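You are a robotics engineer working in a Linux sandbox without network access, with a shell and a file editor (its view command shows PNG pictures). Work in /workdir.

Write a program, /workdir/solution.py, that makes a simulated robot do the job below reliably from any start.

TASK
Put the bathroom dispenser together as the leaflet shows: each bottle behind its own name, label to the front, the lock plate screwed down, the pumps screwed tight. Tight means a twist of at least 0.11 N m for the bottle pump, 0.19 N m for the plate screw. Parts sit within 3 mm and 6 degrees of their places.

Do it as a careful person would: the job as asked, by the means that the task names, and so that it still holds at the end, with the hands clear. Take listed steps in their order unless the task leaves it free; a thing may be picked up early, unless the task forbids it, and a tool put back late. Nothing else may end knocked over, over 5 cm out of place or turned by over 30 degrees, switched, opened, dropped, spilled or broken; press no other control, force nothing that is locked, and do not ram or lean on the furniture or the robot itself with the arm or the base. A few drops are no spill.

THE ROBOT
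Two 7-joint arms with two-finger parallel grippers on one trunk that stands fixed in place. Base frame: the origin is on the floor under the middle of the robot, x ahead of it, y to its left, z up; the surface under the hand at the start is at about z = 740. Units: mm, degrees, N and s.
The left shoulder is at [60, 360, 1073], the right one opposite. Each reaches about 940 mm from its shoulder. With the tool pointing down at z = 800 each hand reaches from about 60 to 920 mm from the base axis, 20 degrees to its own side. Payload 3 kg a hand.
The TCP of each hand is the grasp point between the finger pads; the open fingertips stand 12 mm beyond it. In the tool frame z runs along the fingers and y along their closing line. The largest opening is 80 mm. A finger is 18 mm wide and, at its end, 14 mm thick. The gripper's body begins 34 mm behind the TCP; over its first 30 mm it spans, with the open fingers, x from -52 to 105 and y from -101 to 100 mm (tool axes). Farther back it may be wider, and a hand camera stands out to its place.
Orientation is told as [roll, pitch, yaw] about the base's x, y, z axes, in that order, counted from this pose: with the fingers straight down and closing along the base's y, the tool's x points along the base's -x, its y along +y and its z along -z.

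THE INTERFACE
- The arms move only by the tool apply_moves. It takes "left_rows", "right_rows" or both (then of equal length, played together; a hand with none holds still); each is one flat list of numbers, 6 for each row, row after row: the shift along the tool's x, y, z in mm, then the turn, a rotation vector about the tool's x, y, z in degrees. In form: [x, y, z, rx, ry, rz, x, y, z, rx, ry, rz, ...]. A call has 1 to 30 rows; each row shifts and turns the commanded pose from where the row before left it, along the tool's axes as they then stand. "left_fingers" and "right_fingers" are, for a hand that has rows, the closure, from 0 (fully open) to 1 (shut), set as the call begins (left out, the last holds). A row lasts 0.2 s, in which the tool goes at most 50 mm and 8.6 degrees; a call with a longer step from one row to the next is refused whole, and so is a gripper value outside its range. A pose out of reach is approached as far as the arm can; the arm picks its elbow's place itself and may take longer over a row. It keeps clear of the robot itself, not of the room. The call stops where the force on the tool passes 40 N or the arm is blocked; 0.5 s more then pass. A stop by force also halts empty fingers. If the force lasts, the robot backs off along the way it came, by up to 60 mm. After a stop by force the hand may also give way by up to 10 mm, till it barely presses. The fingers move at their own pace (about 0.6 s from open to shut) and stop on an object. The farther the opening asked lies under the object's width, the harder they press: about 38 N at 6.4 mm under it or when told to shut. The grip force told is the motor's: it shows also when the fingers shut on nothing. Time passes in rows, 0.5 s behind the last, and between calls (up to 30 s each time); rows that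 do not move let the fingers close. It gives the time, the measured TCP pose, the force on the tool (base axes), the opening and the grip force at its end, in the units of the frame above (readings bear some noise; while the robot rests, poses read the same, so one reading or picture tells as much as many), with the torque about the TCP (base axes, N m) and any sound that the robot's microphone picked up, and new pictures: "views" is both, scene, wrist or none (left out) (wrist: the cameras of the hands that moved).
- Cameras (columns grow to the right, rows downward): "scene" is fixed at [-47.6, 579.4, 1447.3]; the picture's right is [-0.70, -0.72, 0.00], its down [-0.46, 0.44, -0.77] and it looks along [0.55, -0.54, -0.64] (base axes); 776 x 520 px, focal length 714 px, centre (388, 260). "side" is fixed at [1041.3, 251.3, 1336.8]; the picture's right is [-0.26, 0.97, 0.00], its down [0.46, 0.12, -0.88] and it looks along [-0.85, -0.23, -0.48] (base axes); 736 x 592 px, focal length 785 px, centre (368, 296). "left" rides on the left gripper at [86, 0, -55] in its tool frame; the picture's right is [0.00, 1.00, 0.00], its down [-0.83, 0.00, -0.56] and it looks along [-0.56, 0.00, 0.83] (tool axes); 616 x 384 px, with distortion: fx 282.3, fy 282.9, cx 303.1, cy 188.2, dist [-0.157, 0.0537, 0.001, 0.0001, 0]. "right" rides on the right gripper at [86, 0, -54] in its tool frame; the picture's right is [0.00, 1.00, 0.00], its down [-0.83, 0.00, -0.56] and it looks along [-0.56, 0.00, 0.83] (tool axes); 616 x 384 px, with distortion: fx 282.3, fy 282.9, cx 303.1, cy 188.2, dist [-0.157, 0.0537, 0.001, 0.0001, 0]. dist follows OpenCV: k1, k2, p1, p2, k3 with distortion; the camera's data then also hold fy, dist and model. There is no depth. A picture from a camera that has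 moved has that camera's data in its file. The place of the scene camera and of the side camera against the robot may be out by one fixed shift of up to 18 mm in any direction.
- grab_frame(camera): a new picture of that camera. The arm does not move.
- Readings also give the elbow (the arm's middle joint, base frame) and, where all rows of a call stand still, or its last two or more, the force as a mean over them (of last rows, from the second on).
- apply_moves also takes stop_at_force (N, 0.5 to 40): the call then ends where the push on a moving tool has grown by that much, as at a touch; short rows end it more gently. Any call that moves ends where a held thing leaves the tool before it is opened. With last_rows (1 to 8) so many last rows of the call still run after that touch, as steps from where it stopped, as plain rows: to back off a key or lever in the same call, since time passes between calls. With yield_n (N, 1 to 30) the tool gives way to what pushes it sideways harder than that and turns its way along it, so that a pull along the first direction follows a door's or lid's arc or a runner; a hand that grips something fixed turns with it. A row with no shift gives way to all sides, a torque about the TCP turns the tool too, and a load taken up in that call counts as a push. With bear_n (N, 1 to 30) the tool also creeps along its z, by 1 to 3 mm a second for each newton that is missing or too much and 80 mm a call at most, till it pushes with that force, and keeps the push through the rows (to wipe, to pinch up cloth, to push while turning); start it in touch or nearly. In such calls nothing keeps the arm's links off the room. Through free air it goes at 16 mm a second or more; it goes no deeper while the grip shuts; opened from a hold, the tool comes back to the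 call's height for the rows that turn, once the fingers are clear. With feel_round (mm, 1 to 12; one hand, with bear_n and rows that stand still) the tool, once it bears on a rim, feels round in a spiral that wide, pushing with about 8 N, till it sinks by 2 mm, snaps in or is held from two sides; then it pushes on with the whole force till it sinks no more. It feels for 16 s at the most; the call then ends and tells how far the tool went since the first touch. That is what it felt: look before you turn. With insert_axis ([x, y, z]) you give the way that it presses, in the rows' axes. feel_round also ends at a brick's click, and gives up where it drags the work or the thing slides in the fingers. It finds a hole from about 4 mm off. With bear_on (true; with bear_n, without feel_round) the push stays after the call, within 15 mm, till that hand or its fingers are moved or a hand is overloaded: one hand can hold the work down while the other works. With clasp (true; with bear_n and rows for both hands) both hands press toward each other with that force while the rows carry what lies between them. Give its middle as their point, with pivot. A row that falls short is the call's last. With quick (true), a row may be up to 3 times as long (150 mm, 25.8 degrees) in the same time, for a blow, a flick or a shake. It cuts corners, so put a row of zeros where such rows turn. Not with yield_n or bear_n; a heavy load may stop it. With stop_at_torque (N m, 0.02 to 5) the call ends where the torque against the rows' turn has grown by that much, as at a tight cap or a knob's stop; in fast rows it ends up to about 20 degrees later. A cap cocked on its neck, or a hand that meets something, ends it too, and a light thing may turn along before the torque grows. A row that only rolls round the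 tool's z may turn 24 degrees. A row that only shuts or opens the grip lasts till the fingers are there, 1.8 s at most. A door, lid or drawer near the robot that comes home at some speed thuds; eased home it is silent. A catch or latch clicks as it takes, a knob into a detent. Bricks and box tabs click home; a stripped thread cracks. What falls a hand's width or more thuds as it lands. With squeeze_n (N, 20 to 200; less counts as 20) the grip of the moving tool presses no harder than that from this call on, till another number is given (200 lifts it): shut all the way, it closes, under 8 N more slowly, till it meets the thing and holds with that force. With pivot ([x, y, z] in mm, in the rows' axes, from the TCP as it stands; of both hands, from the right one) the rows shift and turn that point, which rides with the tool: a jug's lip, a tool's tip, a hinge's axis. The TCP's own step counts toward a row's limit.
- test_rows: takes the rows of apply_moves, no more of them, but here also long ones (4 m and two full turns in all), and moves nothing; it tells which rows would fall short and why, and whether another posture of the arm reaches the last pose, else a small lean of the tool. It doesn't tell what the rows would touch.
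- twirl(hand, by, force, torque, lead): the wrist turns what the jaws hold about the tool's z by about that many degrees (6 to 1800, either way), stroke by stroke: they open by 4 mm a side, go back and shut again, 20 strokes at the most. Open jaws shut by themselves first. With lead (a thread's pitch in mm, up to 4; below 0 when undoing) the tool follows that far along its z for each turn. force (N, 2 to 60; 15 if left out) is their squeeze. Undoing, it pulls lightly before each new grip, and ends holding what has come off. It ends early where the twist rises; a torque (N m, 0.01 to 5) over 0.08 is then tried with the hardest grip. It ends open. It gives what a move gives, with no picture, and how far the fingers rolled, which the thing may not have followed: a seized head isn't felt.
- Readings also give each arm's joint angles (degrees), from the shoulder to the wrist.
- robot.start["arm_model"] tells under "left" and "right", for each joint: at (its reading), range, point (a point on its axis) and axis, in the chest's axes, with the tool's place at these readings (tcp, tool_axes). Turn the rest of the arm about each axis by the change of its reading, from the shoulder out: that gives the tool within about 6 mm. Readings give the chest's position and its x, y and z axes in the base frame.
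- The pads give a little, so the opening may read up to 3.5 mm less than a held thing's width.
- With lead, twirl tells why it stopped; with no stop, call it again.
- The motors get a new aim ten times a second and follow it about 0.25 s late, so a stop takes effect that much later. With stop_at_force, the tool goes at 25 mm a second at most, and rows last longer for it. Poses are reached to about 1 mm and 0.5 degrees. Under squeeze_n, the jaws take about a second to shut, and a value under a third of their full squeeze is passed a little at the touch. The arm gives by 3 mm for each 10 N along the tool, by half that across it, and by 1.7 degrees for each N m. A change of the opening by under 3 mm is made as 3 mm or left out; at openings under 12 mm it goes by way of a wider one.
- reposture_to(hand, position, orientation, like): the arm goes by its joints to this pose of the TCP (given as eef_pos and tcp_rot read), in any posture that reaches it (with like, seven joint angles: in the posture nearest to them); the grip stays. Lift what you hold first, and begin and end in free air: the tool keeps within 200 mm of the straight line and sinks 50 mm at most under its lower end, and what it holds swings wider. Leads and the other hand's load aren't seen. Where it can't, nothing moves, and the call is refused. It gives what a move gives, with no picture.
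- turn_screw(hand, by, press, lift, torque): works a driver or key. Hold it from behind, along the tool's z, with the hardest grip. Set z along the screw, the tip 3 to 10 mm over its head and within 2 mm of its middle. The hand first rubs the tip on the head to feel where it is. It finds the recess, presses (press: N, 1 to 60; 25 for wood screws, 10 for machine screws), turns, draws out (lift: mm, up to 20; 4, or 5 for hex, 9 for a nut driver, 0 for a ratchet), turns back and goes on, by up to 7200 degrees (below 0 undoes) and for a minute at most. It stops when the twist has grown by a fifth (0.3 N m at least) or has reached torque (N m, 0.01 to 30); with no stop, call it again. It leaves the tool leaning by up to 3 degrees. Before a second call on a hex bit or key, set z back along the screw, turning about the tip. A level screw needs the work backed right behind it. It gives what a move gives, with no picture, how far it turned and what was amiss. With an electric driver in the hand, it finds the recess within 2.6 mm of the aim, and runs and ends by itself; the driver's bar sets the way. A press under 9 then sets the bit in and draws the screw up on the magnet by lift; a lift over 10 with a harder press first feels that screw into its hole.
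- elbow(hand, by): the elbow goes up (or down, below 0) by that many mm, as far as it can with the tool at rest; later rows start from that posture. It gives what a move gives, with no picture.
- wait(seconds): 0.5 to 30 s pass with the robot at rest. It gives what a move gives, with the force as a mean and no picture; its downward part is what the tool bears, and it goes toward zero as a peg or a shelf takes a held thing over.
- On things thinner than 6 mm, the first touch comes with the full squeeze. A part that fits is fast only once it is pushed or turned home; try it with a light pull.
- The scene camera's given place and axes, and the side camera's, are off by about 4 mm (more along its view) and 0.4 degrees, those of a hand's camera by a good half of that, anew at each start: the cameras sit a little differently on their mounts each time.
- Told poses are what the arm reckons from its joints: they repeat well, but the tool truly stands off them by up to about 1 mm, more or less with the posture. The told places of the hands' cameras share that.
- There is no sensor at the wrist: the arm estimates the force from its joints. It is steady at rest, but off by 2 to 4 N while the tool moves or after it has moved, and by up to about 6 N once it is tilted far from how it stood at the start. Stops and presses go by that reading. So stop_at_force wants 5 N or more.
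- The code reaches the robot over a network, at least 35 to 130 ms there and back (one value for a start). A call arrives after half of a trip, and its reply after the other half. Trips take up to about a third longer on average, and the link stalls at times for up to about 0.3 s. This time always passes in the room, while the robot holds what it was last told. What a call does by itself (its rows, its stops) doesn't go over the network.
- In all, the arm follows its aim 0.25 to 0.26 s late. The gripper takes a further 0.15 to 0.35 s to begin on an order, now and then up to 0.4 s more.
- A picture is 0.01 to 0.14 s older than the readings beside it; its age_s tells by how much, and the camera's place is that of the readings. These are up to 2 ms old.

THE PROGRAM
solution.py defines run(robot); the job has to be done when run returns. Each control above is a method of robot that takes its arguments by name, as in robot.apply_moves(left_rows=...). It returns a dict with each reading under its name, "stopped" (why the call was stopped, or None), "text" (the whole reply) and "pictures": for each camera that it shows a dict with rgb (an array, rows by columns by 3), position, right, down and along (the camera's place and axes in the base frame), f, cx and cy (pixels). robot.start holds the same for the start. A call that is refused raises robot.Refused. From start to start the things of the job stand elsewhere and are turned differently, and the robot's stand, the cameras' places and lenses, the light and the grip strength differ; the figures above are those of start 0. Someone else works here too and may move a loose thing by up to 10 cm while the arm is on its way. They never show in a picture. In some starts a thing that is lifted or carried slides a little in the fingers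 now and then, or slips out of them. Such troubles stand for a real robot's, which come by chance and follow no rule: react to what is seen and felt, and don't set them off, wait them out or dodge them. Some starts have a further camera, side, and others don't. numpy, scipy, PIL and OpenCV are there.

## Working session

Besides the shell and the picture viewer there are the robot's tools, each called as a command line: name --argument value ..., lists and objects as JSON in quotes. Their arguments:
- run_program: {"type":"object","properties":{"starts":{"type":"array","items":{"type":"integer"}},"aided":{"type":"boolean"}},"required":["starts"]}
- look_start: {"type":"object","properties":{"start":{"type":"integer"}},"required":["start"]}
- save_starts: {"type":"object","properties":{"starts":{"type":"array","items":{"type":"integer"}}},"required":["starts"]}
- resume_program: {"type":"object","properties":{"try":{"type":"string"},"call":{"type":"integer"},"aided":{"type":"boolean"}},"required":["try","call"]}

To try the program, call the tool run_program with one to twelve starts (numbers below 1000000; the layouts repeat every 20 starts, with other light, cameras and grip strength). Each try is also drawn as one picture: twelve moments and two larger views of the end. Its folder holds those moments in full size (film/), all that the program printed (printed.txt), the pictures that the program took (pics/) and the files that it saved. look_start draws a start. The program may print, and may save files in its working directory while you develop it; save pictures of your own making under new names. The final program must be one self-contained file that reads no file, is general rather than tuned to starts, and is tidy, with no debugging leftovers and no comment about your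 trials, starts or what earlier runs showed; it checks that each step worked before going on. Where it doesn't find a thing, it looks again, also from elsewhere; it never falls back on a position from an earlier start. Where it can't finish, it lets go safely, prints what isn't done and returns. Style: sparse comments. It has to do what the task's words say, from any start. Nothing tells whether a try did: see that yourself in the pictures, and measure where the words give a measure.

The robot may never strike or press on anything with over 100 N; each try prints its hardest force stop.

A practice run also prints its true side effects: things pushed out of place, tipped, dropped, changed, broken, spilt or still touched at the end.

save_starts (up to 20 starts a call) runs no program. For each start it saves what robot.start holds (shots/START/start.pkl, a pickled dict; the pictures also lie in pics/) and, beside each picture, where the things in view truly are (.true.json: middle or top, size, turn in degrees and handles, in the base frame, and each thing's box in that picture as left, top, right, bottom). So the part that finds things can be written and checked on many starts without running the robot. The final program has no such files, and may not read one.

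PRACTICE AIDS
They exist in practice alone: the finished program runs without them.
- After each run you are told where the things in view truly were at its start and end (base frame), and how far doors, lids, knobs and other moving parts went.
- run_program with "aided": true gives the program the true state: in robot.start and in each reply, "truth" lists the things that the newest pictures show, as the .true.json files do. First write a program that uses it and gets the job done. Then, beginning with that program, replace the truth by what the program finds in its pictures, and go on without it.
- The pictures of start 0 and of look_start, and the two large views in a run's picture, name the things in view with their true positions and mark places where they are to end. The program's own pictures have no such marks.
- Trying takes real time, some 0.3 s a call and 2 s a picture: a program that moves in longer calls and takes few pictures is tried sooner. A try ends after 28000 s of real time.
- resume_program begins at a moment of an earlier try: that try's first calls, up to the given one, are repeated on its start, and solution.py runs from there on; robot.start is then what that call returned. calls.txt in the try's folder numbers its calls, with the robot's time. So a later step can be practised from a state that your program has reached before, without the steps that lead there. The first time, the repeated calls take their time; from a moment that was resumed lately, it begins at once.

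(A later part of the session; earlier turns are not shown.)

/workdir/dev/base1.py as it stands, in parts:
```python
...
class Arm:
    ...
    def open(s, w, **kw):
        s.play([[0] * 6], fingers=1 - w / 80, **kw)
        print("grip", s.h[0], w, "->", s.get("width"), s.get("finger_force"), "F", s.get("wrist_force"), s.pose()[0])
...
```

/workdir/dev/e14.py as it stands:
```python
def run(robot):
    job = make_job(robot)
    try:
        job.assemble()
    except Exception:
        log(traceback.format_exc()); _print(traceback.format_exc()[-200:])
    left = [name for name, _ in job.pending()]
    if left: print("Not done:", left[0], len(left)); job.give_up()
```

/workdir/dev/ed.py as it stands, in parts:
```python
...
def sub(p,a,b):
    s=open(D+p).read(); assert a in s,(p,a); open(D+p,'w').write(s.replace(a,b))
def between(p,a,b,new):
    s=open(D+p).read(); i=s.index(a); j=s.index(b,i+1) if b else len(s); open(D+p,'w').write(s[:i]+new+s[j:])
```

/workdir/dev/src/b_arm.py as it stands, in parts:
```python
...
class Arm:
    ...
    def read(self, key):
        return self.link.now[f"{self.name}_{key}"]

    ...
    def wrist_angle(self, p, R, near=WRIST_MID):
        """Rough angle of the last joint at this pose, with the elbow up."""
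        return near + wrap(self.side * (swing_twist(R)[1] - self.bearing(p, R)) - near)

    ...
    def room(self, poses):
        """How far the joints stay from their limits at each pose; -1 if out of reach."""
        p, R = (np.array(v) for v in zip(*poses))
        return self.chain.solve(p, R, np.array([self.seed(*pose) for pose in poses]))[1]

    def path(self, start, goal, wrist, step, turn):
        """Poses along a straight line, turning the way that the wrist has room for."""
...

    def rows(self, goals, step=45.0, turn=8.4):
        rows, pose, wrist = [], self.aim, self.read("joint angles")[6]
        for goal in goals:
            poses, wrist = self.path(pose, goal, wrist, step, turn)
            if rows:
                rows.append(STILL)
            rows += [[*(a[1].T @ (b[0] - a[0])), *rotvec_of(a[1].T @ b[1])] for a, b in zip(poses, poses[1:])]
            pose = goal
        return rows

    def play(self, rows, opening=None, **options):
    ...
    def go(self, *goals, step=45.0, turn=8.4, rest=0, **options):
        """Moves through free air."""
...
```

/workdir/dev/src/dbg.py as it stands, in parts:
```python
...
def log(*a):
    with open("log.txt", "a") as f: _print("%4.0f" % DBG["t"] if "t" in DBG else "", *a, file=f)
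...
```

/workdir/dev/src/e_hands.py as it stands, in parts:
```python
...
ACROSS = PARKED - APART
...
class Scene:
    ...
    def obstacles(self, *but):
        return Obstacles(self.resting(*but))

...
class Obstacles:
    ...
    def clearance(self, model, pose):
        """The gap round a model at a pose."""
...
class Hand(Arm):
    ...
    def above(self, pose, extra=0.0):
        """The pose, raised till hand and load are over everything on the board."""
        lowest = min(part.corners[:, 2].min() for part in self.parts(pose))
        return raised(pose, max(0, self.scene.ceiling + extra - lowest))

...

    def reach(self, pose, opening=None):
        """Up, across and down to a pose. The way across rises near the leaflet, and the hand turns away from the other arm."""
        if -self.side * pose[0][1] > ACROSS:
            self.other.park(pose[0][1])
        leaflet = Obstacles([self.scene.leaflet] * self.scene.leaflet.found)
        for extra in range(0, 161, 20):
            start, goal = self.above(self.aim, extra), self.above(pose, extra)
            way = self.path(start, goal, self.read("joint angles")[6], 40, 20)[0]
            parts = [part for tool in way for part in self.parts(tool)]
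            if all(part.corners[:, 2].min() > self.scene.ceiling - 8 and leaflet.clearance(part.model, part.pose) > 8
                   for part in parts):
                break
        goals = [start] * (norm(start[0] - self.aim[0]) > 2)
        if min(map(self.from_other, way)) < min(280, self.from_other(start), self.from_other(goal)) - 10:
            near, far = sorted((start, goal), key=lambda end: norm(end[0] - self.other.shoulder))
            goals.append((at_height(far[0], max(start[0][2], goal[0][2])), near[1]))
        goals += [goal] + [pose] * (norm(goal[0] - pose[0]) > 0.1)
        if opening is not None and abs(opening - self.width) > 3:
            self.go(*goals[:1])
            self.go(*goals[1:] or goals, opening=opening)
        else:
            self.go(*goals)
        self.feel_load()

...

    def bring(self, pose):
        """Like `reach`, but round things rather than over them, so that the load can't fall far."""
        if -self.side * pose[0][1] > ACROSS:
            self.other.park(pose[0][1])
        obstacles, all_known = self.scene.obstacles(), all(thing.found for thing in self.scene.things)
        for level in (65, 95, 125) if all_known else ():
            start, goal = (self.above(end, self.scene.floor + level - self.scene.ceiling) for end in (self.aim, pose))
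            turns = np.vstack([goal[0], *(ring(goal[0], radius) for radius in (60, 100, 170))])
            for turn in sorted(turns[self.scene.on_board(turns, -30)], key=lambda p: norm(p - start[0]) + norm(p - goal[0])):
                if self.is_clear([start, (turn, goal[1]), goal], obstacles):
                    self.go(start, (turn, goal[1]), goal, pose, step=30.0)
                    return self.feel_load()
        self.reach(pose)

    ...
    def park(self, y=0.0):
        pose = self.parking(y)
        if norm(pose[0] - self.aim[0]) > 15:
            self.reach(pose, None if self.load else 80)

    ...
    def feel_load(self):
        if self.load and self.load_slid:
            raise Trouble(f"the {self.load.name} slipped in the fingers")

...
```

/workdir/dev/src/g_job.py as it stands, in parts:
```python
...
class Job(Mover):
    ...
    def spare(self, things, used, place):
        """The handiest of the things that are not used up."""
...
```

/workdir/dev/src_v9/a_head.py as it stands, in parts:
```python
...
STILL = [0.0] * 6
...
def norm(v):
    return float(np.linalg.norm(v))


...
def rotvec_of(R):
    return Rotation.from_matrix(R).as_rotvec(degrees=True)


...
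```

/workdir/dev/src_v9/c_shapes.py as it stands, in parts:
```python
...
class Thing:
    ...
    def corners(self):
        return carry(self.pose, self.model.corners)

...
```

```bash
cd /workdir; dev/mk.sh dev/src/dbg.py dev/e14.py; cat dev/sum.sh; timeout 500 python3 dev/mock.py 4 2>&1 | tail -5 | cut -c1-200
```

```text
2571 solution.py
#!/bin/bash
# sum.sh RUN: short account of each start's log
for d in /workdir/runs/$1*; do echo "--- $(basename $d)"; grep -E "PRINT|INJECT|heard: (thud|cra)|Error|passed|blocked| # (shift|stand_up|put_aside)" $d/log.txt | cut -c1-${W:-125} | head -${N:-14}; done
  File "src", line 2405, in assemble
TypeError: _rd() missing 2 required positional arguments: 'screw' and 'y'

L4 (378, 0) 8s lotion:r0.8 shampo:r2.8 lock p:r0.0 shower:l0.1 screw:r3.3
     lay_plate: right load hits shampoo bottle -2; lay_plate: right load hits lotion bottle -2; start_screw: right load hits stands -0
```

```bash
cd /workdir; grep -n "_rd\|set_screw\|twirl" dev/mock.py; sed -n '/^def _rd/,+6p' dev/mock.py
```

```text
19:    def twirl(s,hand,by,force,lead):
61:def _rd(self,hand,screw,y): screw.pose=upright(self.plate.at(0,y,9)); self.screw_in[y]=screw
62:Job.run_down=_rd
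def _rd(self,hand,screw,y): screw.pose=upright(self.plate.at(0,y,9)); self.screw_in[y]=screw
Job.run_down=_rd
_close=Hand.close_on
def _c(self,t,g): self.link.robot.width[self.name]=g.width or 6; return _close(self,t,g)
Hand.close_on=_c
_lower=Hand.lower
def _l(self,pose,*a):
```

```bash
cd /workdir; sed -i '61s/.*/def _rd(self,y): screw=self.screw_in[y]; hand=self.looker(screw.p); hand.reach((screw.p+Z*30,pointing(self.stroke_start(hand,screw))),20); screw.pose=upright(self.plate.at(0,y,9)); self.snug.add(screw)/' dev/mock.py; (timeout 550 python3 dev/mock.py 4 9 10 15 17 2>&1 | grep -v "^ *$" | cut -c1-260)
```

```text
src:229: UserWarning: Gimbal lock detected. Setting third angle to zero since it is not possible to uniquely determine all angles.
L4 (378, 0) 27s lotion:r0.8 shampo:r2.8 lock p:r0.0 shower:l0.1 screw:r3.3 screw:r3.2 screwd:l0.7 pump:r0.0 pump:l0.8 pump:l2.5
     lay_plate: right load hits shampoo bottle -2; lay_plate: right load hits lotion bottle -2; start_screw: right load hits stands -0; start_screw: right hand hits screw -5; : right reach -1; hand_over: hands near 13; set_pump: right load hits stands -6; set_
L9 (528, -100) 24s lotion:r0.4 shampo:l0.8 lock p:r0.0 shower:l0.4 screw:r2.9 screw:r5.6 screwd:l1.1 pump:r0.0 pump:r0.0 pump:r0.0
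     lay_plate: right load hits shampoo bottle -2; lay_plate: right load hits lotion bottle -2; start_screw: right load hits stands -0; hand_over: hands near 13; set_pump: right load hits stands -6
L10 (428, -50) 28s lotion:l0.6 shampo:r1.1 lock p:r0.0 shower:l0.2 screw:l5.7 screw:r0.9 screw:l3.1 screwd:l0.9 pump:r0.0 pump:l1.1 pump:r1.2
     lay_plate: right load hits shampoo bottle -2; lay_plate: right load hits lotion bottle -2; start_screw: right load hits lock plate -1; start_screw: left hand hits screw -4; hand_over: hands near 13; set_pump: right load hits stands -6; set_pump: left load
L15 (478, 0) 23s lotion:l0.3 shampo:l1.0 lock p:r0.0 shower:l0.3 screw:r3.3 screw:l4.8 screwd:r0.5 pump:r0.0 pump:r0.4 pump:r0.4
     lay_plate: right load hits shampoo bottle -2; lay_plate: right load hits lotion bottle -2; start_screw: right load hits stands -0; hand_over: hands near 21; set_pump: right load hits stands -6
L17 (578, 0) 32s lotion:l0.3 shampo:l0.0 lock p:r0.0 shower:l5.6 screw:r3.3 screw:r3.1 screwd:l0.7 screwd:r0.5 pump:r0.0 pump:r0.0 pump:r0.3
     seat_bottle: left hand hits lotion bottle -0; lay_plate: right load hits shampoo bottle -2; lay_plate: right load hits lotion bottle -2; start_screw: right load hits stands -0; hand_over: hands near 13; set_pump: right load hits stands -6
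```

```bash
cd /workdir; sed -n 1,60p dev/mock.py | cut -c1-220
```

```text
# dry run without physics or pictures: checks reach and clearance of the planned moves
exec(open('/workdir/dev/lab.py').read())
import json, traceback
CENTRES={0:(428,50),1:(428,-100),2:(378,-100),3:(378,-50),4:(378,0),5:(478,0),6:(478,50),7:(428,-100),8:(478,-50),9:(528,-100),10:(428,-50),11:(478,-100),12:(428,-100),13:(478,-100),14:(478,-150),15:(478,0),16:(478,-50),
def log(*a): pass
def st(*a): pass
def checkpoint(*a): pass
def vs_truth(t): return ''
NOTES=[]; CUR=dict(step='')
class Mock:
    class Refused(Exception): pass
    def __init__(s,n):
        s.start=pickle.load(open(f'/workdir/shots/{n}/start.pkl','rb')); s.now=dict(s.start); s.job=None; s.width={}; s.strokes=0; s.seen={}
    def note(s,key,value):
        key=(CUR['step'],key)
        if value<s.seen.get(key,(1e9,))[0]: s.seen[key]=(value,)
    def reposture_to(s,hand,position,orientation,like):
        s.now.update({hand+'_eef_pos':position,hand+'_tcp_rot':orientation,hand+'_joint angles':like,'stopped':None}); return dict(s.now)
    def twirl(s,hand,by,force,lead):
        p=s.now[hand+'_eef_pos']; s.now[hand+'_eef_pos']=[p[0],p[1],p[2]-lead*by/360]; return dict(s.now)
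    def apply_moves(s,**a):
        h=s.job.left if 'left_rows' in a else s.job.right; n=h.name; rows=np.reshape(a[n+'_rows'],(-1,6)); p,R=h.pose; pivot=vec(*a.get('pivot',(0,0,0)))
        q=np.array([s.now[n+'_joint angles']]); text=''
        if n+'_fingers' in a: s.now[n+'_width']=80*(1-a[n+'_fingers']) if a[n+'_fingers']<1 else s.width.get(n,0)
        obs=[(t,Obstacles([t])) for t in s.job.scene.resting()]
        other=Obstacles([h.other.body])
        for r in rows:
            if not r.any(): continue
            if norm(r[:3])>50 or (norm(r[3:])>8.6 and (norm(r[3:5])>0 or abs(r[5])>24)): raise s.Refused('row too long %s'%r)
            T=R@spin(r[3:]); p,R=p+R@(r[:3]+pivot)-T@pivot,T
            seed=np.array([h.seed(p,R)]); seed[0,6]=h.wrist_angle(p,R,q[0,6])
            Q,room,elb=h.chain.solve(np.array([p,p]),np.array([R,R]),np.vstack([seed,q]),15)
            k=0 if room[0]>5 and abs(Q[0]-q[0]).max()<40 else 1 if room[1]>=0 else 0
            q=Q[k:k+1]
            if 'bear_n' in a and 'pivot' not in a: p=p-Z*r[5]/120
            if room.max()<2: s.note(n+' reach',room.max())
            for part in h.parts((p,R)):
                for t,o in obs:
                    if t.name=='floor' or norm(t.middle-part.p)<420:
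                        g=o.clearance(part.model,part.pose) if part.model is not (h.load and h.load.model) or 'stop_at_force' not in a else 9
                        if g<0 and t is not CUR.get('target'): s.note('%s %s hits %s'%(n,'load' if h.load and part.model is h.load.model else 'hand',t.name),g)
            g=other.clearance(gripper(round(h.width)),(p,R))
            if g<25: s.note('hands near',g)
        stopped=None
        if 'stop_at_torque' in a: s.strokes+=1; stopped='torque' if s.strokes%2==0 and 'pivot' in a else None
        s.now.update({n+'_eef_pos':p.tolist(),n+'_tcp_rot':Rotation.from_matrix(R@DOWN).as_euler('xyz',degrees=True).tolist(),n+'_joint angles':q[0].tolist(),'stopped':stopped,'text':text,n+'_torque':[0,0,0.5*('bear_n' i
        return dict(s.now)
Hand.view=lambda self: Sight(self.lens,self.pose,self.width,self.in_the_way(self.pose))
def _refit(self,t,v,*a): t.match=1; return 1
Scene.refit=_refit
centre_of=lambda m,g,v,*n: g
Finder.faces=lambda self,b,v:{0:1}
def fit(t,*a,**k): t.match=1; return 1
Job.say=lambda *a:None
def _rn(self,pump):
    hand,views=self.looker(pump.p),[]
    for _ in range(2): views.append(hand.look_at(ring(pump.at(0, 0, 25), 28), pump, views, distances=(180,), pitches=(12, 5)))
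    return 20
Finder.read_nozzle=_rn
Job.gauge_bit=lambda *a:None
```

```bash
cd /workdir; sed -i "s|            if room.max()<2: s.note(n+' reach',room.max())|            if room.max()<2:\n                s.note(n+' reach',room.max())\n                if os.environ.get('V'): print(CUR['step'],n,p,R[:,2],swing_twist(R)[1],q[0].round())|" dev/mock.py; V=1 timeout 550 python3 dev/mock.py 4 2>&1 | cut -c1-150 | head -12
```

```text
src:229: UserWarning: Gimbal lock detected. Setting third angle to zero since it is not possible to uniquely determine all angles.
 right [ 415.81 -236.58 1039.58] [ 0.66 -0.   -0.75] 82.4999999999999 [ 15. -41.  -1. 173. -53.  12. -20.]
 right [ 414.37 -264.17 1044.17] [ 0.61 -0.   -0.79] 74.9999999999999 [ 11. -46.   3. 174. -26.  14. -38.]
 right [ 412.94 -291.75 1048.75] [ 0.56 -0.   -0.83] 67.4999999999999 [ 10. -48.   1. 174. -15.  20. -44.]
 right [ 411.5  -319.33 1053.33] [ 0.5  -0.   -0.87] 59.99999999999992 [  7. -50.   0. 174.  -7.  26. -47.]
 right [ 410.06 -346.92 1057.92] [ 0.44 -0.   -0.9 ] 52.499999999999886 [  4. -50.  -3. 172.  -6.  32. -46.]
L4 (378, 0) 28s lotion:r0.8 shampo:r2.8 lock p:r0.0 shower:l0.1 screw:r3.3 screw:r3.2 screwd:l0.7 pump:r0.0 pump:l0.8 pump:l2.5
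     lay_plate: right load hits shampoo bottle -2; lay_plate: right load hits lotion bottle -2; start_screw: right load hits stands -0; start_screw: r
```

```bash
cd /workdir; python3 - <<'E'
exec(open('/workdir/dev/ed.py').read())
between('e_hands.py','    def reach(self, pose, opening=None):','    def bring(','''    def leeway(self, goals):
        """The least room, up to what is enough, that the joints and the other arm leave on the way through these poses."""
        way = self.way(goals, 40, 20)
        return min(6, self.room(way).min(), min(map(self.from_other, way)) / 5 - 50)

    def reach(self, pose, opening=None):
        """Up, across and down to a pose. The hand turns where the arm has room for it, and rises near the leaflet."""
        if -self.side * pose[0][1] > ACROSS:
            self.other.park(pose[0][1])
        leaflet, start, goal = Obstacles([self.scene.leaflet] * self.scene.leaflet.found), self.above(self.aim), self.above(pose)
        bend = max([], [(start[0], goal[1])], [(goal[0], start[1])], key=lambda bend: self.leeway([start, *bend, goal]))
        for extra in range(0, 161, 20):
            goals = [self.above(end, extra) for end in (start, *bend, goal)]
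            parts = [part for tool in self.way(goals, 40, 20) for part in self.parts(tool)]
            if all(part.corners[:, 2].min() > self.scene.ceiling - 8 and leaflet.clearance(part.model, part.pose) > 8
                   for part in parts):
                break
        goals = goals[norm(goals[0][0] - self.aim[0]) < 2:] + [pose] * (norm(goals[-1][0] - pose[0]) > 0.1)
        if opening is not None and abs(opening - self.width) > 3:
            self.go(*goals[:1])
            self.go(*goals[1:] or goals, opening=opening)
        else:
            self.go(*goals)
        self.feel_load()

    def is_clear(self, goals, obstacles):
        """Whether hand and load pass through these poses with room to spare."""
        parts = (part for tool in self.way([self.aim, *goals], 20, 12, 1) for part in self.parts(tool))
        return all(part.corners[:, 2].min() > self.scene.floor + 15 and obstacles.clearance(part.model, part.pose) > 11
                   for part in parts) and self.room(goals).min() > 3

''')
sub('e_hands.py','self.way([self.aim, *goals], 20, 12, 1)','self.way(goals, 20, 12)')
sub('b_arm.py','''    def rows(self, goals, step=45.0, turn=8.4):
        rows, pose, wrist = [], self.aim, self.read("joint angles")[6]
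        for goal in goals:
            poses, wrist = self.path(pose, goal, wrist, step, turn)
            if rows:
                rows.append(STILL)
            rows += [[*(a[1].T @ (b[0] - a[0])), *rotvec_of(a[1].T @ b[1])] for a, b in zip(poses, poses[1:])]
            pose = goal
        return rows
''','''    def way(self, goals, step, turn):
        """The paths from one pose to the next, joined. Each corner occurs twice."""
        way, wrist = [], self.wrist_angle(*goals[0], self.read("joint angles")[6])
        for start, goal in zip(goals, goals[1:]):
            poses, wrist = self.path(start, goal, wrist, step, turn)
            way += poses
        return way

    def rows(self, goals, step=45.0, turn=8.4):
        way = self.way([self.aim, *goals], step, turn)
        return [np.round([*(a[1].T @ (b[0] - a[0])), *rotvec_of(a[1].T @ b[1])], 5) for a, b in zip(way, way[1:])]
''')
E
sed -n '/    def path/,/    def way/p' dev/src/b_arm.py | head -12; V=1 timeout 550 python3 dev/mock.py 4 10 2>&1 | cut -c1-400 | head -12
```

```text
    def path(self, start, goal, wrist, step, turn):
        """Poses along a straight line, turning the way that the wrist has room for."""
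        (p0, R0), (p1, R1) = start, goal
        (s0, t0), (s1, t1) = swing_twist(R0), swing_twist(R1)
        twist = wrap(t1 - t0)
        if abs(twist) > 25:
            change = self.wrist_angle(p1, R1) - self.wrist_angle(p0, R0, wrist)
            change = self.side * change + wrap(self.bearing(p1, R1) - self.bearing(p0, R0))
            twist = change + wrap(twist - change)
        n = max(1, int(np.ceil(max(norm(p1 - p0) / step, norm([twist, *(s1 - s0)]) / turn))))
        while True:
            poses = [(p0 + f * (p1 - p0), spin(s0 + f * (s1 - s0)) @ pointing(t0 + f * twist)) for f in np.arange(n + 1) / n]
L4 (378, 0) 31s lotion:r0.8 shampo:r2.8 lock p:r0.0 shower:l0.1 screw:r3.3 screw:r3.2 screwd:l0.7 pump:r0.0 pump:l0.8 pump:l2.5
     start_screw: right load hits stands -0; start_screw: right hand hits screw -5; hand_over: hands near 13; set_pump: right load hits stands -6; set_pump: left load hits stands -6
src:231: UserWarning: Gimbal lock detected. Setting third angle to zero since it is not possible to uniquely determine all angles.
L10 (428, -50) 31s lotion:l0.6 shampo:r1.1 lock p:r0.0 shower:l0.2 screw:l5.7 screw:r0.9 screw:l3.1 screwd:l0.9 pump:r0.0 pump:l1.1 pump:r1.2
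     start_screw: right load hits lock plate -1; start_screw: left hand hits screw -4; hand_over: hands near 13; set_pump: right load hits stands -6; set_pump: left load hits stands -6
```

```bash
cd /workdir; sed -i "s|                        if g<0 and t is not CUR.get('target'): s.note|                        if g<-2 and t.name=='screw' and os.environ.get('V'): print(CUR['step'],n,p,R[:,2],h.width,t.p,g,[f.name for f in traceback.extract_stack()][-7:-3])\n                        if g<0 and t is not CUR.get('target'): s.note|" dev/mock.py; V=1 timeout 550 python3 dev/mock.py 4 2>&1 | cut -c1-200 | head -12
```

```text
start_screw right [259.83 211.46 762.63] [-0.  0. -1.] 9 [263.  207.  755.2] -3.971986701778661 ['start_screw', 'fetch', 'drag', 'sink']
start_screw right [263.99 213.18 762.73] [-0.  0. -1.] 9 [263.  207.  755.2] -5.465640444289136 ['start_screw', 'fetch', 'drag', 'sink']
start_screw right [268.14 214.91 762.83] [-0.  0. -1.] 9 [263.  207.  755.2] -3.8668014798475383 ['start_screw', 'fetch', 'drag', 'sink']
L4 (378, 0) 30s lotion:r0.8 shampo:r2.8 lock p:r0.0 shower:l0.1 screw:r3.3 screw:r3.2 screwd:l0.7 pump:r0.0 pump:l0.8 pump:l2.5
     start_screw: right load hits stands -0; start_screw: right hand hits screw -5; hand_over: hands near 13; set_pump: right load hits stands -6; set_pump: left load hits stands -6
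```

```bash
cd /workdir; dev/mk.sh dev/src/dbg.py dev/e14.py
```

```text
2570 solution.py
```

run_program --starts '[37,44,60,70]' --aided true

```text
start 37: the program ran to its end; ended at 737 s after 446 calls; force stops 0; side effects: none; picture: runs/047_start37/film.png
truly, at the start (base frame, mm): shampoo dispenser bottle middle [503.0, 300.0, 817.0], turned -90.0 degrees; shower gel dispenser bottle middle [661.0, 290.0, 817.0], turned 111.0 degrees; lotion dispenser bottle middle [568.0, 205.0, 817.0], turned -90.0 degrees; lock plate middle [558.0, 0.0, 764.0], turned -90.0 degrees; bottle pump middle [501.0, -205.0, 823.0], turned -90.0 degrees; bottle pump middle [541.0, -295.0, 823.0], turned -90.0 degrees; bottle pump middle [631.0, -225.0, 823.0], turned -90.0 degrees; plate screw middle [491.0, 178.0, 754.0], turned -86.0 degrees; plate screw middle [478.0, 85.0, 762.0], turned -90.0 degrees; cross screwdriver middle [478.0, -60.0, 765.0], turned -90.0 degrees; dispenser holder middle [663.0, 0.0, 811.0], turned -90.0 degrees; dispenser job board middle [578.0, 0.0, 800.0], turned -90.0 degrees; dispenser leaflet middle [838.0, -4.0, 873.0], turned -91.0 degrees
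truly, at the end (base frame, mm): shampoo dispenser bottle middle [599.0, 199.0, 829.0], turned -70.0 degrees; shower gel dispenser bottle middle [622.0, 134.0, 829.0], turned -70.0 degrees; lotion dispenser bottle middle [646.0, 68.0, 829.0], turned -70.0 degrees; lock plate middle [623.0, 134.0, 875.0], turned -71.0 degrees; bottle pump middle [501.0, -205.0, 823.0], turned -90.0 degrees; bottle pump middle [541.0, -295.0, 823.0], turned -90.0 degrees; bottle pump middle [631.0, -225.0, 823.0], turned -90.0 degrees; plate screw middle [581.0, 249.0, 878.0], turned 68.0 degrees; plate screw middle [663.0, 19.0, 873.0], turned 154.0 degrees
Could not put in the left screw: the screw does not come to rest in its place.
Could not take stock: the left arm was stopped: stopped in row 4 (left hand): the held thing left the tool; the commanded pose is now the measured one.
Could not take stock: the right hand can't look there.
Could not take stock: the right hand can't look there.
Could not take stock: the right hand can't look there.
Could not take stock: the right hand can't look there.
Could not take stock: the right hand can't look there.
Could not take stock: the right hand can't look there.
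Could not take stock: the right hand can't look there.
Not done: put in the left screw 11

start 44: the program ran to its end; ended at 950 s after 606 calls; force stops 2, the hardest at 40 N; side effects: none; picture: runs/047_start44/film.png
truly, at the start (base frame, mm): shampoo dispenser bottle middle [303.0, 300.0, 817.0], turned -90.0 degrees; shower gel dispenser bottle middle [455.0, 308.0, 817.0], turned -112.0 degrees; lotion dispenser bottle middle [356.0, 224.0, 817.0], turned 163.0 degrees; lock plate middle [358.0, 0.0, 764.0], turned -90.0 degrees; bottle pump middle [301.0, -205.0, 823.0], turned -90.0 degrees; bottle pump middle [345.0, -266.0, 764.0], turned -79.0 degrees; bottle pump middle [431.0, -225.0, 823.0], turned -90.0 degrees; plate screw middle [263.0, 207.0, 753.0], turned 87.0 degrees; dispenser leaflet middle [640.0, -24.0, 873.0], turned -91.0 degrees; dispenser holder middle [463.0, 0.0, 811.0], turned -90.0 degrees; dispenser job board middle [378.0, 0.0, 800.0], turned -90.0 degrees
truly, at the end (base frame, mm): shampoo dispenser bottle middle [432.0, -140.0, 829.0], turned -85.0 degrees; shower gel dispenser bottle middle [438.0, -209.0, 829.0], turned -85.0 degrees; lotion dispenser bottle middle [445.0, -279.0, 829.0], turned -85.0 degrees; lock plate middle [438.0, -209.0, 875.0], turned -85.0 degrees; bottle pump middle [285.0, -331.0, 823.0], turned -93.0 degrees; bottle pump middle [326.0, -392.0, 765.0], turned -82.0 degrees; bottle pump middle [414.0, -359.0, 823.0], turned -97.0 degrees; plate screw middle [428.0, -87.0, 878.0], turned 124.0 degrees; plate screw middle [449.0, -331.0, 873.0], turned 134.0 degrees
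Could not put in the right screw: the screw does not come to rest in its place.
Could not put in the right screw: the screw slipped in the fingers.
Could not put in the right screw: the holder is not where it was.
Could not take stock: the right arm was stopped: stopped in row 4 (right hand): the held thing left the tool; the commanded pose is now the measured one.
Could not put in the left screw: no hand can get at the screw.
Could not put in the left screw: no hand can get at the screw.
Could not put in the left screw: no hand can get at the screw.
Could not put in the left screw: no hand can get at the screw.
Could not put in the left screw: no hand can get at the screw.
Could not put in the left screw: no hand can get at the screw.
Could not put in the left screw: no hand can get at the screw.
Could not put in the left screw: no hand can get at the screw.
Not done: put in the left screw 11

start 60: the program ran to its end; ended at 2268 s after 1249 calls; force stops 0; side effects: none; picture: runs/047_start60/film.png
truly, at the start (base frame, mm): shampoo dispenser bottle middle [353.0, 350.0, 817.0], turned -90.0 degrees; shower gel dispenser bottle middle [498.0, 340.0, 817.0], turned -90.0 degrees; lotion dispenser bottle middle [431.0, 248.0, 817.0], turned 115.0 degrees; lock plate middle [408.0, 50.0, 764.0], turned -90.0 degrees; bottle pump middle [351.0, -155.0, 823.0], turned -90.0 degrees; bottle pump middle [391.0, -190.0, 764.0], turned 63.0 degrees; bottle pump middle [501.0, -144.0, 765.0], turned -65.0 degrees; plate screw middle [328.0, 195.0, 762.0], turned -90.0 degrees; plate screw middle [328.0, 135.0, 762.0], turned -90.0 degrees; dispenser leaflet middle [690.0, 59.0, 873.0], turned -90.0 degrees; cross screwdriver middle [328.0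, -10.0, 765.0], turned -90.0 degrees; dispenser holder middle [513.0, 50.0, 811.0], turned -90.0 degrees; dispenser job board middle [428.0, 50.0, 800.0], turned -90.0 degrees
truly, at the end (base frame, mm): shampoo dispenser bottle middle [514.0, 130.0, 829.0], turned -93.0 degrees; shower gel dispenser bottle middle [512.0, 60.0, 829.0], turned -92.0 degrees; lotion dispenser bottle middle [510.0, -10.0, 829.0], turned -91.0 degrees; lock plate middle [512.0, 60.0, 875.0], turned -91.0 degrees; bottle pump middle [503.0, -8.0, 860.0], turned -111.0 degrees; bottle pump middle [507.0, 130.0, 860.0], turned -91.0 degrees; bottle pump middle [505.0, 60.0, 860.0], turned -91.0 degrees; plate screw middle [515.0, 182.0, 873.0], turned 109.0 degrees; plate screw middle [509.0, -62.0, 873.0], turned 112.0 degrees
Could not put in the left screw: the screw does not come to rest in its place.
Could not tighten the right screw: the right arm was stopped: stopped in row 8 (right hand): the held thing left the tool; the commanded pose is now the measured one.
Could not put the screwdriver back: the right arm was stopped: stopped in row 16 (right hand): the arm was blocked (hand on something outside); the commanded pose is now the measured one.
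Could not put the screwdriver back: the right arm was stopped: stopped in row 16 (right hand): the arm was blocked (forearm on something outside); the commanded pose is now the measured one.
Could not put the screwdriver back: the right arm was stopped: stopped in row 16 (right hand): the arm was blocked (forearm on something outside); the commanded pose is now the measured one.
Could not take stock: the right arm was stopped: stopped in row 16 (right hand): the arm was blocked (hand on something outside); the commanded pose is now the measured one.
Could not put the screwdriver back: the right arm was stopped: stopped in row 16 (right hand): the arm was blocked (forearm on something outside); the commanded pose is now the measured one.
Could not put the screwdriver back: the right arm was stopped: stopped in row 16 (right hand): the arm was blocked (hand on something outside); the commanded pose is now the measured one.
Could not put the screwdriver back: the right arm was stopped: stopped in row 16 (right hand): the arm was blocked (hand on something outside); the commanded pose is now the measured one.
Could not take stock: the right arm was stopped: stopped in row 16 (right hand): the arm was blocked (hand on something outside); the commanded pose is now the measured one.
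Could not put the screwdriver back: the right arm was stopped: stopped in row 16 (right hand): the arm was blocked (hand on something outside); the commanded pose is now the measured one.
Could not put a pump on the shower gel bottle: the pump was not gripped well.

start 70: the program ran to its end; ended at 1826 s after 1092 calls; force stops 3, the hardest at 40 N; side effects: none; picture: runs/047_start70/film.png
truly, at the start (base frame, mm): shampoo dispenser bottle middle [366.0, 266.0, 817.0], turned -163.0 degrees; shower gel dispenser bottle middle [498.0, 240.0, 817.0], turned -90.0 degrees; lotion dispenser bottle middle [400.0, 158.0, 817.0], turned -26.0 degrees; lock plate middle [408.0, -50.0, 764.0], turned -90.0 degrees; bottle pump middle [351.0, -255.0, 823.0], turned -90.0 degrees; bottle pump middle [395.0, -316.0, 764.0], turned -94.0 degrees; bottle pump middle [481.0, -275.0, 823.0], turned -90.0 degrees; plate screw middle [338.0, 137.0, 753.0], turned 128.0 degrees; plate screw middle [354.0, 50.0, 753.0], turned 142.0 degrees; dispenser leaflet middle [685.0, -50.0, 873.0], turned -90.0 degrees; dispenser holder middle [513.0, -50.0, 811.0], turned -90.0 degrees; cross screwdriver middle [328.0, -110.0, 765.0], turned -90.0 degrees; dispenser job board middle [428.0, -50.0, 800.0], turned -90.0 degrees
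truly, at the end (base frame, mm): shampoo dispenser bottle middle [469.0, 117.0, 834.0], turned -86.0 degrees; shower gel dispenser bottle middle [474.0, 48.0, 834.0], turned -86.0 degrees; lotion dispenser bottle middle [479.0, -22.0, 834.0], turned -86.0 degrees; lock plate middle [481.0, 49.0, 879.0], turned -86.0 degrees; bottle pump middle [472.0, 48.0, 865.0], turned -88.0 degrees; bottle pump middle [467.0, 117.0, 865.0], turned -83.0 degrees; bottle pump middle [477.0, -22.0, 865.0], turned -85.0 degrees; plate screw middle [471.0, 170.0, 878.0], turned -85.0 degrees; plate screw middle [489.0, -73.0, 878.0], turned -87.0 degrees
Could not put in the right screw: the screw does not come to rest in its place.
Could not tighten the pump on the shampoo bottle: the pump does not go down its thread.
Could not tighten the pump on the shampoo bottle: the pump is not where it was.
Could not tighten the pump on the shampoo bottle: the fingers met something on their way to the pump.
Could not tighten the pump on the shampoo bottle: the fingers met something on their way to the pump.
Could not tighten the pump on the shampoo bottle: the fingers met something on their way to the pump.
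Could not tighten the pump on the shampoo bottle: the fingers met something on their way to the pump.
Could not tighten the pump on the shampoo bottle: the fingers met something on their way to the pump.
Could not tighten the pump on the shampoo bottle: the fingers met something on their way to the pump.
Not done: tighten the pump on the shampoo bottle 2
```

```bash
cd /workdir; f() { awk "\$1>=$2 && \$1<=$3" runs/$1/log.txt | grep -v "# find \|# fetch\|# start_screw\|# withdraw\|plan screw" | cut -c1-165 | sed 's/ q \[.*//; s/; the commanded.*//'; }; grep -n "PRINT" runs/047_start37/log.txt | head -2 | cut -c1-100;  T=$(grep "PRINT" runs/047_start37/log.txt | head -1 | awk '{print $1}'); f 047_start37 $((T-45)) $((T+30))
```

```text
379: 596 PRINT Could not put in the left screw: the screw does not come to rest in its place.
385: 607 PRINT Could not take stock: the left arm was stopped: stopped in row 4 (left hand): the hel
 551   close_on -> None l [489.  187.3 763.9] [0.1, 12.1, -82.9] F [-0.9, 1.5, -1.2] Tz 0.25 w 7.9
 552 # hover   call 327
 560  view 68 left [657.4 130.3 979.8] [-126.0, 89.8, -35.4]
 560   fit lock plate m0.95 v68 [660.5   1.1 871.4] yaw 0.5 tilt 0.0 d [0.8 1.6 0. ] 0.2  | err   0.5   1.1  -1.1 tyaw 1 tilt 0
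 563   settle -> None l [659.1 131.9 902.8] [-125.2, 89.7, -34.7] F [-4.8, -0.1, 6.5] Tz 0.83 w 7.9
 564  view 69 left [658.9 131.8 902.6] [-122.1, 89.8, -31.5]
 564   fit lock plate m0.91 v69 [660.3   1.2 871.4] yaw 0.6 tilt 0.0 d [-0.2  0.1  0. ] 0.1  | err   0.3   1.2  -1.1 tyaw 1 tilt 0
 565   settle -> None l [659.  131.9 902.7] [117.8, 89.7, -151.6] F [-4.9, -0.5, 6.2] Tz 0.85 w 7.9
 568    >> stopped in row 7 (left hand): the force on the tool changed by as much as was asked
 568   sink -> True l [658.8 124.  896.5] [151.7, 89.8, -117.9] F [-5.9, -0.1, 6.5] Tz 1.0 w 7.9
 568   lower -> 0.7 l [658.8 124.  896.5] [151.7, 89.8, -117.9] F [-5.9, -0.1, 6.5] Tz 1.0 w 7.9
 569   settle -> None l [658.9 132.2 901.8] [148.8, 89.8, -120.2] F [-4.5, 0.9, 4.2] Tz 0.7 w 7.9
 570  view 70 left [659.1 132.3 901.5] [145.2, 89.8, -123.9]
 570   fit screw hole m0.00 v70 [659.  123.2 876.4] yaw 0.0 tilt 0.0 d [0. 0. 0.] 0.0  | err  -0.0   0.2 -14.1 tyaw 165 tilt 2
 570   fit screw's he m1.00 v70 [659.2 123.9 897.4] yaw 0.0 tilt 0.0 d [-0.   0.6  0. ] 0.0  
 574   settle -> None l [658.6 131.4 901.5] [-128.3, 89.8, -37.6] F [-4.0, 1.9, 4.9] Tz 0.73 w 7.9
 574  view 71 left [658.6 131.4 901.5] [-127.9, 89.8, -37.3]
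 574   fit screw hole m0.69 v71 [658.9 123.7 876.4] yaw 0.0 tilt 0.0 d [-0.1  0.5  0. ] 0.0  | err  -0.1   1.7 -15.1 tyaw 164 tilt 2
 574   fit screw's he m1.00 v71 [658.7 123.  897.4] yaw 0.0 tilt 0.0 d [ 0. -0.  0.] 0.0  
 577    >> stopped in row 11 (left hand): the force on the tool changed by as much as was asked
 577   sink -> True l [659.3 131.1 891.5] [-138.3, 89.5, -47.8] F [-3.5, 0.1, 6.5] Tz 0.76 w 7.9
 577   lower -> 2.3 l [659.3 131.1 891.5] [-138.3, 89.5, -47.8] F [-3.5, 0.1, 6.5] Tz 0.76 w 7.9
 594    >> the left tool went since the first touch: [3.4, 0.5, -3.7]
 596    >> stopped in row 5 (left hand): the force on the tool changed by as much as was asked
 596   sink -> True l [662.9 131.9 885.7] [-122.1, 89.7, -31.7] F [-2.6, 1.1, 4.7] Tz 0.83 w 7.9
 596   lower -> -3.5 l [662.9 131.9 885.7] [-122.1, 89.7, -31.7] F [-2.6, 1.1, 4.7] Tz 0.83 w 7.9
 596 PRINT Could not put in the left screw: the screw does not come to rest in its place.
 605 # find_load call 353
 606  view 72 left [ 661.6  132.2 1009.4] [-4.4, 90.0, 86.0]
 607    >> heard: thud
 607    >> stopped in row 4 (left hand): the held thing left the tool
 607 PRINT Could not take stock: the left arm was stopped: stopped in row 4 (left hand): the held thing left the tool
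 615 # find_load call 362
 616  view 73 left [ 562.8  235.7 1010.1] [-149.2, 89.7, -58.8]
 616   fit screw      m0.00 v73 [ 562.9  227.3 1000. ] yaw -89.6 tilt 0.3 d [-0.  0.  0.] 0.0 HELD | err -18.1 -21.8 114.0 tyaw 158 tilt 0
 623  view 74 right [585.9 -47.5 963.3] [-0.1, -13.9, 30.0]
 623   fit holder     m0.07 v74 [663.1   0.2 749.4] yaw -2.5 tilt 0.0 d [0.2 1.  0. ] 2.5  | err  41.1 -133.8   1.4 tyaw 20 tilt 0
 623   fit holder     m0.10 v74 [663.4   5.6 749.4] yaw 3.8 tilt 0.0 d [0.6 6.5 0. ] 3.8  | err  41.4 -128.4   1.4 tyaw 20 tilt 0
```

```bash
cd /workdir; cat > dev/lg.sh <<'E'
#!/bin/bash
# lg.sh RUN T0 T1: the log between two times, trimmed
awk "\$1>=$2 && \$1<=$3" /workdir/runs/$1/log.txt | grep -v "# find \|# fetch\|# start_screw\|# withdraw\|plan screw\|>> stopped in row.*as was asked${X:+\|$X}" | sed 's/ q \[.*//; s/; the commanded.*//; s/  */ /g' | cut -c1-${W:-150}
E
chmod +x dev/lg.sh; grep "PRINT" runs/047_start44/log.txt | head -4 | cut -c1-90; T=$(grep "PRINT" runs/047_start44/log.txt | head -1 | awk '{print $1}'); X="settle" dev/lg.sh 047_start44 $((T-32)) $((T+175))
```

```text
 362 PRINT Could not put in the right screw: the screw does not come to rest in its place.
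 405 PRINT Could not put in the right screw: the screw slipped in the fingers.
 509 PRINT Could not put in the right screw: the holder is not where it was.
 519 PRINT Could not take stock: the right arm was stopped: stopped in row 4 (right hand):
 331 # hover call 191
 334 view 54 right [ 464.6 -121. 943.5] [0.0, 0.0, 0.2]
 334 fit lock plate m0.98 v54 [464.2 0.8 872.1] yaw 0.3 tilt 0.0 d [ 0.4 -0.4 0. ] 0.1 | err 0.2 0.8 -0.4 tyaw 0 tilt 0
 337 view 55 right [ 465.3 -121.3 909.6] [0.0, 0.0, 0.2]
 337 fit lock plate m0.99 v55 [464.6 0.8 872.1] yaw 0.3 tilt 0.0 d [0.4 0.1 0. ] 0.0 | err 0.6 0.8 -0.4 tyaw 0 tilt 0
 340 sink -> True r [ 465.3 -112.8 902.7] [0.0, 0.0, 0.2] F [0.6, 1.1, 1.7] Tz 0.05 w 7.6
 340 lower -> 0.6 r [ 465.3 -112.8 902.7] [0.0, 0.0, 0.2] F [0.6, 1.1, 1.7] Tz 0.05 w 7.6
 343 view 56 right [ 465.3 -121.1 907.6] [0.0, 0.0, 0.7]
 343 fit screw hole m1.00 v56 [ 465.3 -121.5 877.1] yaw 0.0 tilt 0.0 d [-0. -0.4 0. ] 0.0 | err 0.3 -0.5 -13.4 tyaw 1 tilt 0
 343 fit screw's he m1.00 v56 [ 466.5 -121.2 898. ] yaw 0.0 tilt 0.0 d [ 1. -0.1 0. ] 0.0 
 347 view 57 right [ 464.5 -121.5 907.3] [0.0, 0.0, 0.2]
 347 fit screw hole m1.00 v57 [ 465.2 -121.5 877.1] yaw 0.0 tilt 0.0 d [-0.1 0.1 0. ] 0.0 | err 1.2 0.5 -13.4 tyaw 0 tilt 0
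 347 fit screw's he m1.00 v57 [ 465.7 -121.6 897.7] yaw 0.0 tilt 0.0 d [0. 0. 0.] 0.0 
 350 view 58 right [ 463.6 -120.9 908. ] [0.0, 0.0, 0.2]
 350 fit screw hole m1.00 v58 [ 465.2 -121.4 877.1] yaw 0.0 tilt 0.0 d [0.1 0.1 0. ] 0.0 | err 1.2 -0.4 -14.4 tyaw 0 tilt 0
 350 fit screw's he m1.00 v58 [ 464.7 -121. 898.4] yaw 0.0 tilt 0.0 d [-0. 0. 0.] 0.0 
 356 sink -> True r [ 463.8 -121.9 896.7] [0.0, 0.0, 0.2] F [0.4, 0.3, 0.1] Tz 0.09 w 7.9
 356 lower -> 1.3 r [ 463.8 -121.9 896.7] [0.0, 0.0, 0.2] F [0.4, 0.3, 0.1] Tz 0.09 w 7.9
 361 >> the right tool went since the first touch: [-0.1, -0.3, -0.1]
 361 >> stopped in row 2 (right hand): it sank and bears again, or is held from two sides
 362 sink -> True r [ 463.7 -122.2 896.6] [0.3, -0.4, 0.3] F [0.3, 0.8, 1.7] Tz 0.04 w 7.9
 362 lower -> 1.2 r [ 463.7 -122.2 896.6] [0.3, -0.4, 0.3] F [0.3, 0.8, 1.7] Tz 0.04 w 7.9
 362 PRINT Could not put in the right screw: the screw does not come to rest in its place.
 378 # find_load call 226
 379 view 59 right [ 463.8 -121.8 1043.7] [0.5, -0.2, 0.2]
 385 view 60 left [402.1 -4.5 932.1] [0.0, -13.7, -0.2]
 385 fit holder m0.98 v60 [463.1 -3.7 750.1] yaw -0.6 tilt 0.0 d [-0.2 -4. 0. ] 0.8 | err 0.1 0.3 2.1 tyaw -1 tilt 0
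 385 ===== put in the right screw call 230
 385 # hover call 230
 391 view 61 right [ 462.6 -125. 942.6] [0.1, -0.2, -0.3]
 391 fit lock plate m0.97 v61 [464.1 -2.2 872.1] yaw -1.3 tilt 0.0 d [-0.3 1.2 0. ] 0.8 | err 0.1 0.8 -0.4 tyaw -1 tilt 0
 394 view 62 right [ 460.5 -124.4 909.8] [0.0, -0.2, -1.4]
 394 fit lock plate m0.92 v62 [464.7 -2.3 872.1] yaw -1.3 tilt 0.0 d [ 0.5 -0.1 0. ] 0.0 | err 0.7 0.7 -0.4 tyaw -1 tilt 0
 398 sink -> True r [ 461.7 -115.8 904.4] [0.0, -0.1, -1.4] F [0.4, 2.1, -0.8] Tz 0.1 w 7.9
 398 lower -> 1.7 r [ 461.7 -115.8 904.4] [0.0, -0.1, -1.4] F [0.4, 2.1, -0.8] Tz 0.1 w 7.9
 400 view 63 right [ 460.6 -124.2 909.4] [0.0, -0.1, -1.4]
 400 fit screw hole m1.00 v63 [ 462. -124.3 877.1] yaw 0.0 tilt 0.0 d [-0. 0. 0.] 0.0 | err 2.0 0.7 -13.4 tyaw -1 tilt 2
 400 fit screw's he m1.00 v63 [ 461.2 -124.3 898.1] yaw 0.0 tilt 0.0 d [-0.5 0. 0. ] 0.0 
 402 view 64 right [ 461.5 -124. 909.5] [0.0, -0.1, -1.4]
 402 fit screw hole m1.00 v64 [ 462. -124.5 877.1] yaw 0.0 tilt 0.0 d [ 0.1 -0.2 0. ] 0.0 | err 2.0 -0.5 -13.4 tyaw -1 tilt 2
 402 fit screw's he m1.00 v64 [ 462.1 -124.1 898.2] yaw 0.0 tilt 0.0 d [-0. -0. 0.] 0.0 
 405 sink -> True r [ 461.7 -124.3 899. ] [-0.1, 0.0, -1.0] F [1.4, 1.4, -1.0] Tz -0.11 w 0.7
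 405 PRINT Could not put in the right screw: the screw slipped in the fingers.
 417 view 65 right [400.2 -6.6 932.9] [0.1, -13.9, 0.1]
 417 fit holder m0.97 v65 [462. -1.5 750.1] yaw -1.0 tilt 0.0 d [-1.1 2.2 0. ] 0.3 | err -1.0 1.5 2.1 tyaw -1 tilt 0
 417 ===== put in the right screw call 256
 424 view 66 left [288.1 188.2 932.4] [-0.1, 18.0, -29.8]
 424 area screw m0.93 v66 [256.3 202.8 755.3] yaw -146 tilt 78 | err -0.3 0.1 0.7 tyaw 177 tilt 78
 427 # grab screw call 260
 433 view 67 right [256.2 202. 932.5] [0.1, 12.2, 33.8]
 433 area screw m0.99 v67 [256.8 203.8 755.3] yaw -146 tilt 78 | err 0.2 1.1 0.7 tyaw 177 tilt 78
 436 view 68 right [255.7 203.2 784.1] [0.1, 12.2, 33.8]
 436 area screw m0.88 v68 [256.3 203.3 755.3] yaw -146 tilt 78 | err -0.3 0.6 0.7 tyaw 177 tilt 78
 441 sink -> False r [254. 202.7 764.2] [0.0, 11.9, 34.1] F [1.5, 1.2, 0.5] Tz 0.17 w 20.2
 442 close_on -> None r [254. 202.7 764.3] [0.0, 11.9, 34.1] F [1.4, 1.1, 0.5] Tz 0.17 w 7.9
 443 # hover call 272
 450 view 69 right [463.4 128.7 979.3] [168.9, 90.0, -73.1]
 450 fit lock plate m0.92 v69 [463.9 -2. 872.1] yaw -1.8 tilt 0.0 d [ 0.3 -1.7 0. ] 0.2 | err -0.1 2.0 -0.4 tyaw -2 tilt 0
 453 view 70 right [463.6 126.9 903.6] [176.6, 90.0, -64.9]
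 453 fit lock plate m0.95 v70 [463.3 -2.7 872.1] yaw -1.8 tilt 0.0 d [-0.6 -0.7 0. ] 0.0 | err -0.7 1.3 -0.4 tyaw -2 tilt 0
 460 sink -> True r [463. 118.3 897.7] [166.9, 90.0, -75.0] F [0.7, 0.0, -0.7] Tz -0.04 w 7.9
 460 lower -> 0.6 r [463. 118.3 897.7] [166.9, 90.0, -75.0] F [0.7, 0.0, -0.7] Tz -0.04 w 7.9
 463 view 71 right [463.6 126.4 903. ] [-168.7, 90.0, -50.2]
 463 fit screw hole m0.82 v71 [467.1 119.3 877.1] yaw 0.0 tilt 0.0 d [-0.1 0.1 0. ] 0.0 | err -0.9 0.3 -14.4 tyaw -135 tilt 4
 463 fit screw's he m0.88 v71 [467.4 119.3 898.4] yaw 0.0 tilt 0.0 d [-0.1 0.2 0. ] 0.0 
 466 sink -> True r [464.1 126.8 892.4] [167.2, 90.0, -74.2] F [-0.2, 0.2, -1.7] Tz -0.06 w 7.9
 466 lower -> 2.0 r [464.1 126.8 892.4] [167.2, 90.0, -74.2] F [-0.2, 0.2, -1.7] Tz -0.06 w 7.9
 472 >> the right tool went since the first touch: [-2.4, 0.8, -2.7]
 472 >> stopped in row 2 (right hand): it sank and bears again, or is held from two sides
 474 sink -> True r [461.3 127.5 889.7] [143.8, 89.6, -98.4] F [0.3, -1.6, -0.9] Tz -0.1 w 7.9
 474 lower -> -0.7 r [461.3 127.5 889.7] [143.8, 89.6, -98.4] F [0.3, -1.6, -0.9] Tz -0.1 w 7.9
 478 ===== put in the right screw call 292
 488 view 72 left [ 463. 118.1 1006.8] [-0.2, -0.1, -60.2]
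 488 fit screw m0.76 v72 [464.4 120.3 885.2] yaw -62.2 tilt 0.4 d [-0.6 -0.1 0. ] 0.0 | err -0.6 0.2 -0.8 tyaw -136 tilt 0
 491 # grab screw call 297
 498 view 73 right [464.5 120.7 930.1] [0.1, 0.6, 117.8]
 498 fit screw m0.73 v73 [464.4 121.8 885.2] yaw -62.2 tilt 0.4 d [0. 1.5 0. ] 0.0 | err -0.6 1.7 -0.8 tyaw -136 tilt 0
 500 view 74 right [464.4 121.9 908.8] [0.5, 0.4, 117.8]
 500 fit screw m0.77 v74 [464.2 122.3 885.2] yaw -62.2 tilt 0.4 d [-0.2 0.5 0. ] 0.0 | err -0.8 2.3 -0.8 tyaw -136 tilt 0
 503 sink -> False r [464.1 122.5 894. ] [0.5, 0.4, 117.8] F [1.4, 0.3, 0.2] Tz 0.19 w 20.5
 504 close_on -> None r [464.1 122.5 894. ] [0.4, 0.4, 117.8] F [0.4, 0.7, -0.7] Tz 0.13 w 7.9
 505 # hover call 306
 509 view 75 right [ 459.7 -117.4 950.1] [-0.9, -0.5, 118.3]
 509 fit lock plate m0.11 v75 [465.6 0.6 872.1] yaw -2.7 tilt 0.0 d [2.4 3.2 0. ] 0.8 | err 8.6 232.6 -27.4 tyaw -1 tilt 14
 509 fit lock plate m0.18 v75 [465.5 6. 872.1] yaw -2.9 tilt 0.0 d [2.3 8.6 0. ] 1.0 | err 8.5 238.0 -27.4 tyaw -1 tilt 14
 509 fit holder m0.27 v75 [459.2 -1. 750.1] yaw -0.6 tilt 0.0 d [-2.8 0.6 0. ] 0.4 | err 2.2 214.0 -27.9 tyaw -1 tilt 14
 509 PRINT Could not put in the right screw: the holder is not where it was.
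 516 # find_load call 315
 517 view 76 right [ 459.1 -124.3 970.5] [-0.2, 0.0, 118.1]
 519 >> heard: thud
 519 >> stopped in row 4 (right hand): the held thing left the tool
 519 PRINT Could not take stock: the right arm was stopped: stopped in row 4 (right hand): the held thing left the tool
 532 view 77 right [399.7 -4.9 932. ] [0.1, -13.8, -0.2]
 532 fit holder m0.14 v77 [463.5 2. 750.1] yaw -1.9 tilt 0.0 d [1.5 3.6 0. ] 0.9 | err 23.5 208.0 2.1 tyaw 5 tilt 0
 532 fit holder m0.19 v77 [464.8 2.3 750.1] yaw -2.6 tilt 0.0 d [2.8 3.8 0. ] 1.6 | err 24.8 208.3 2.1 tyaw 5 tilt 0
```

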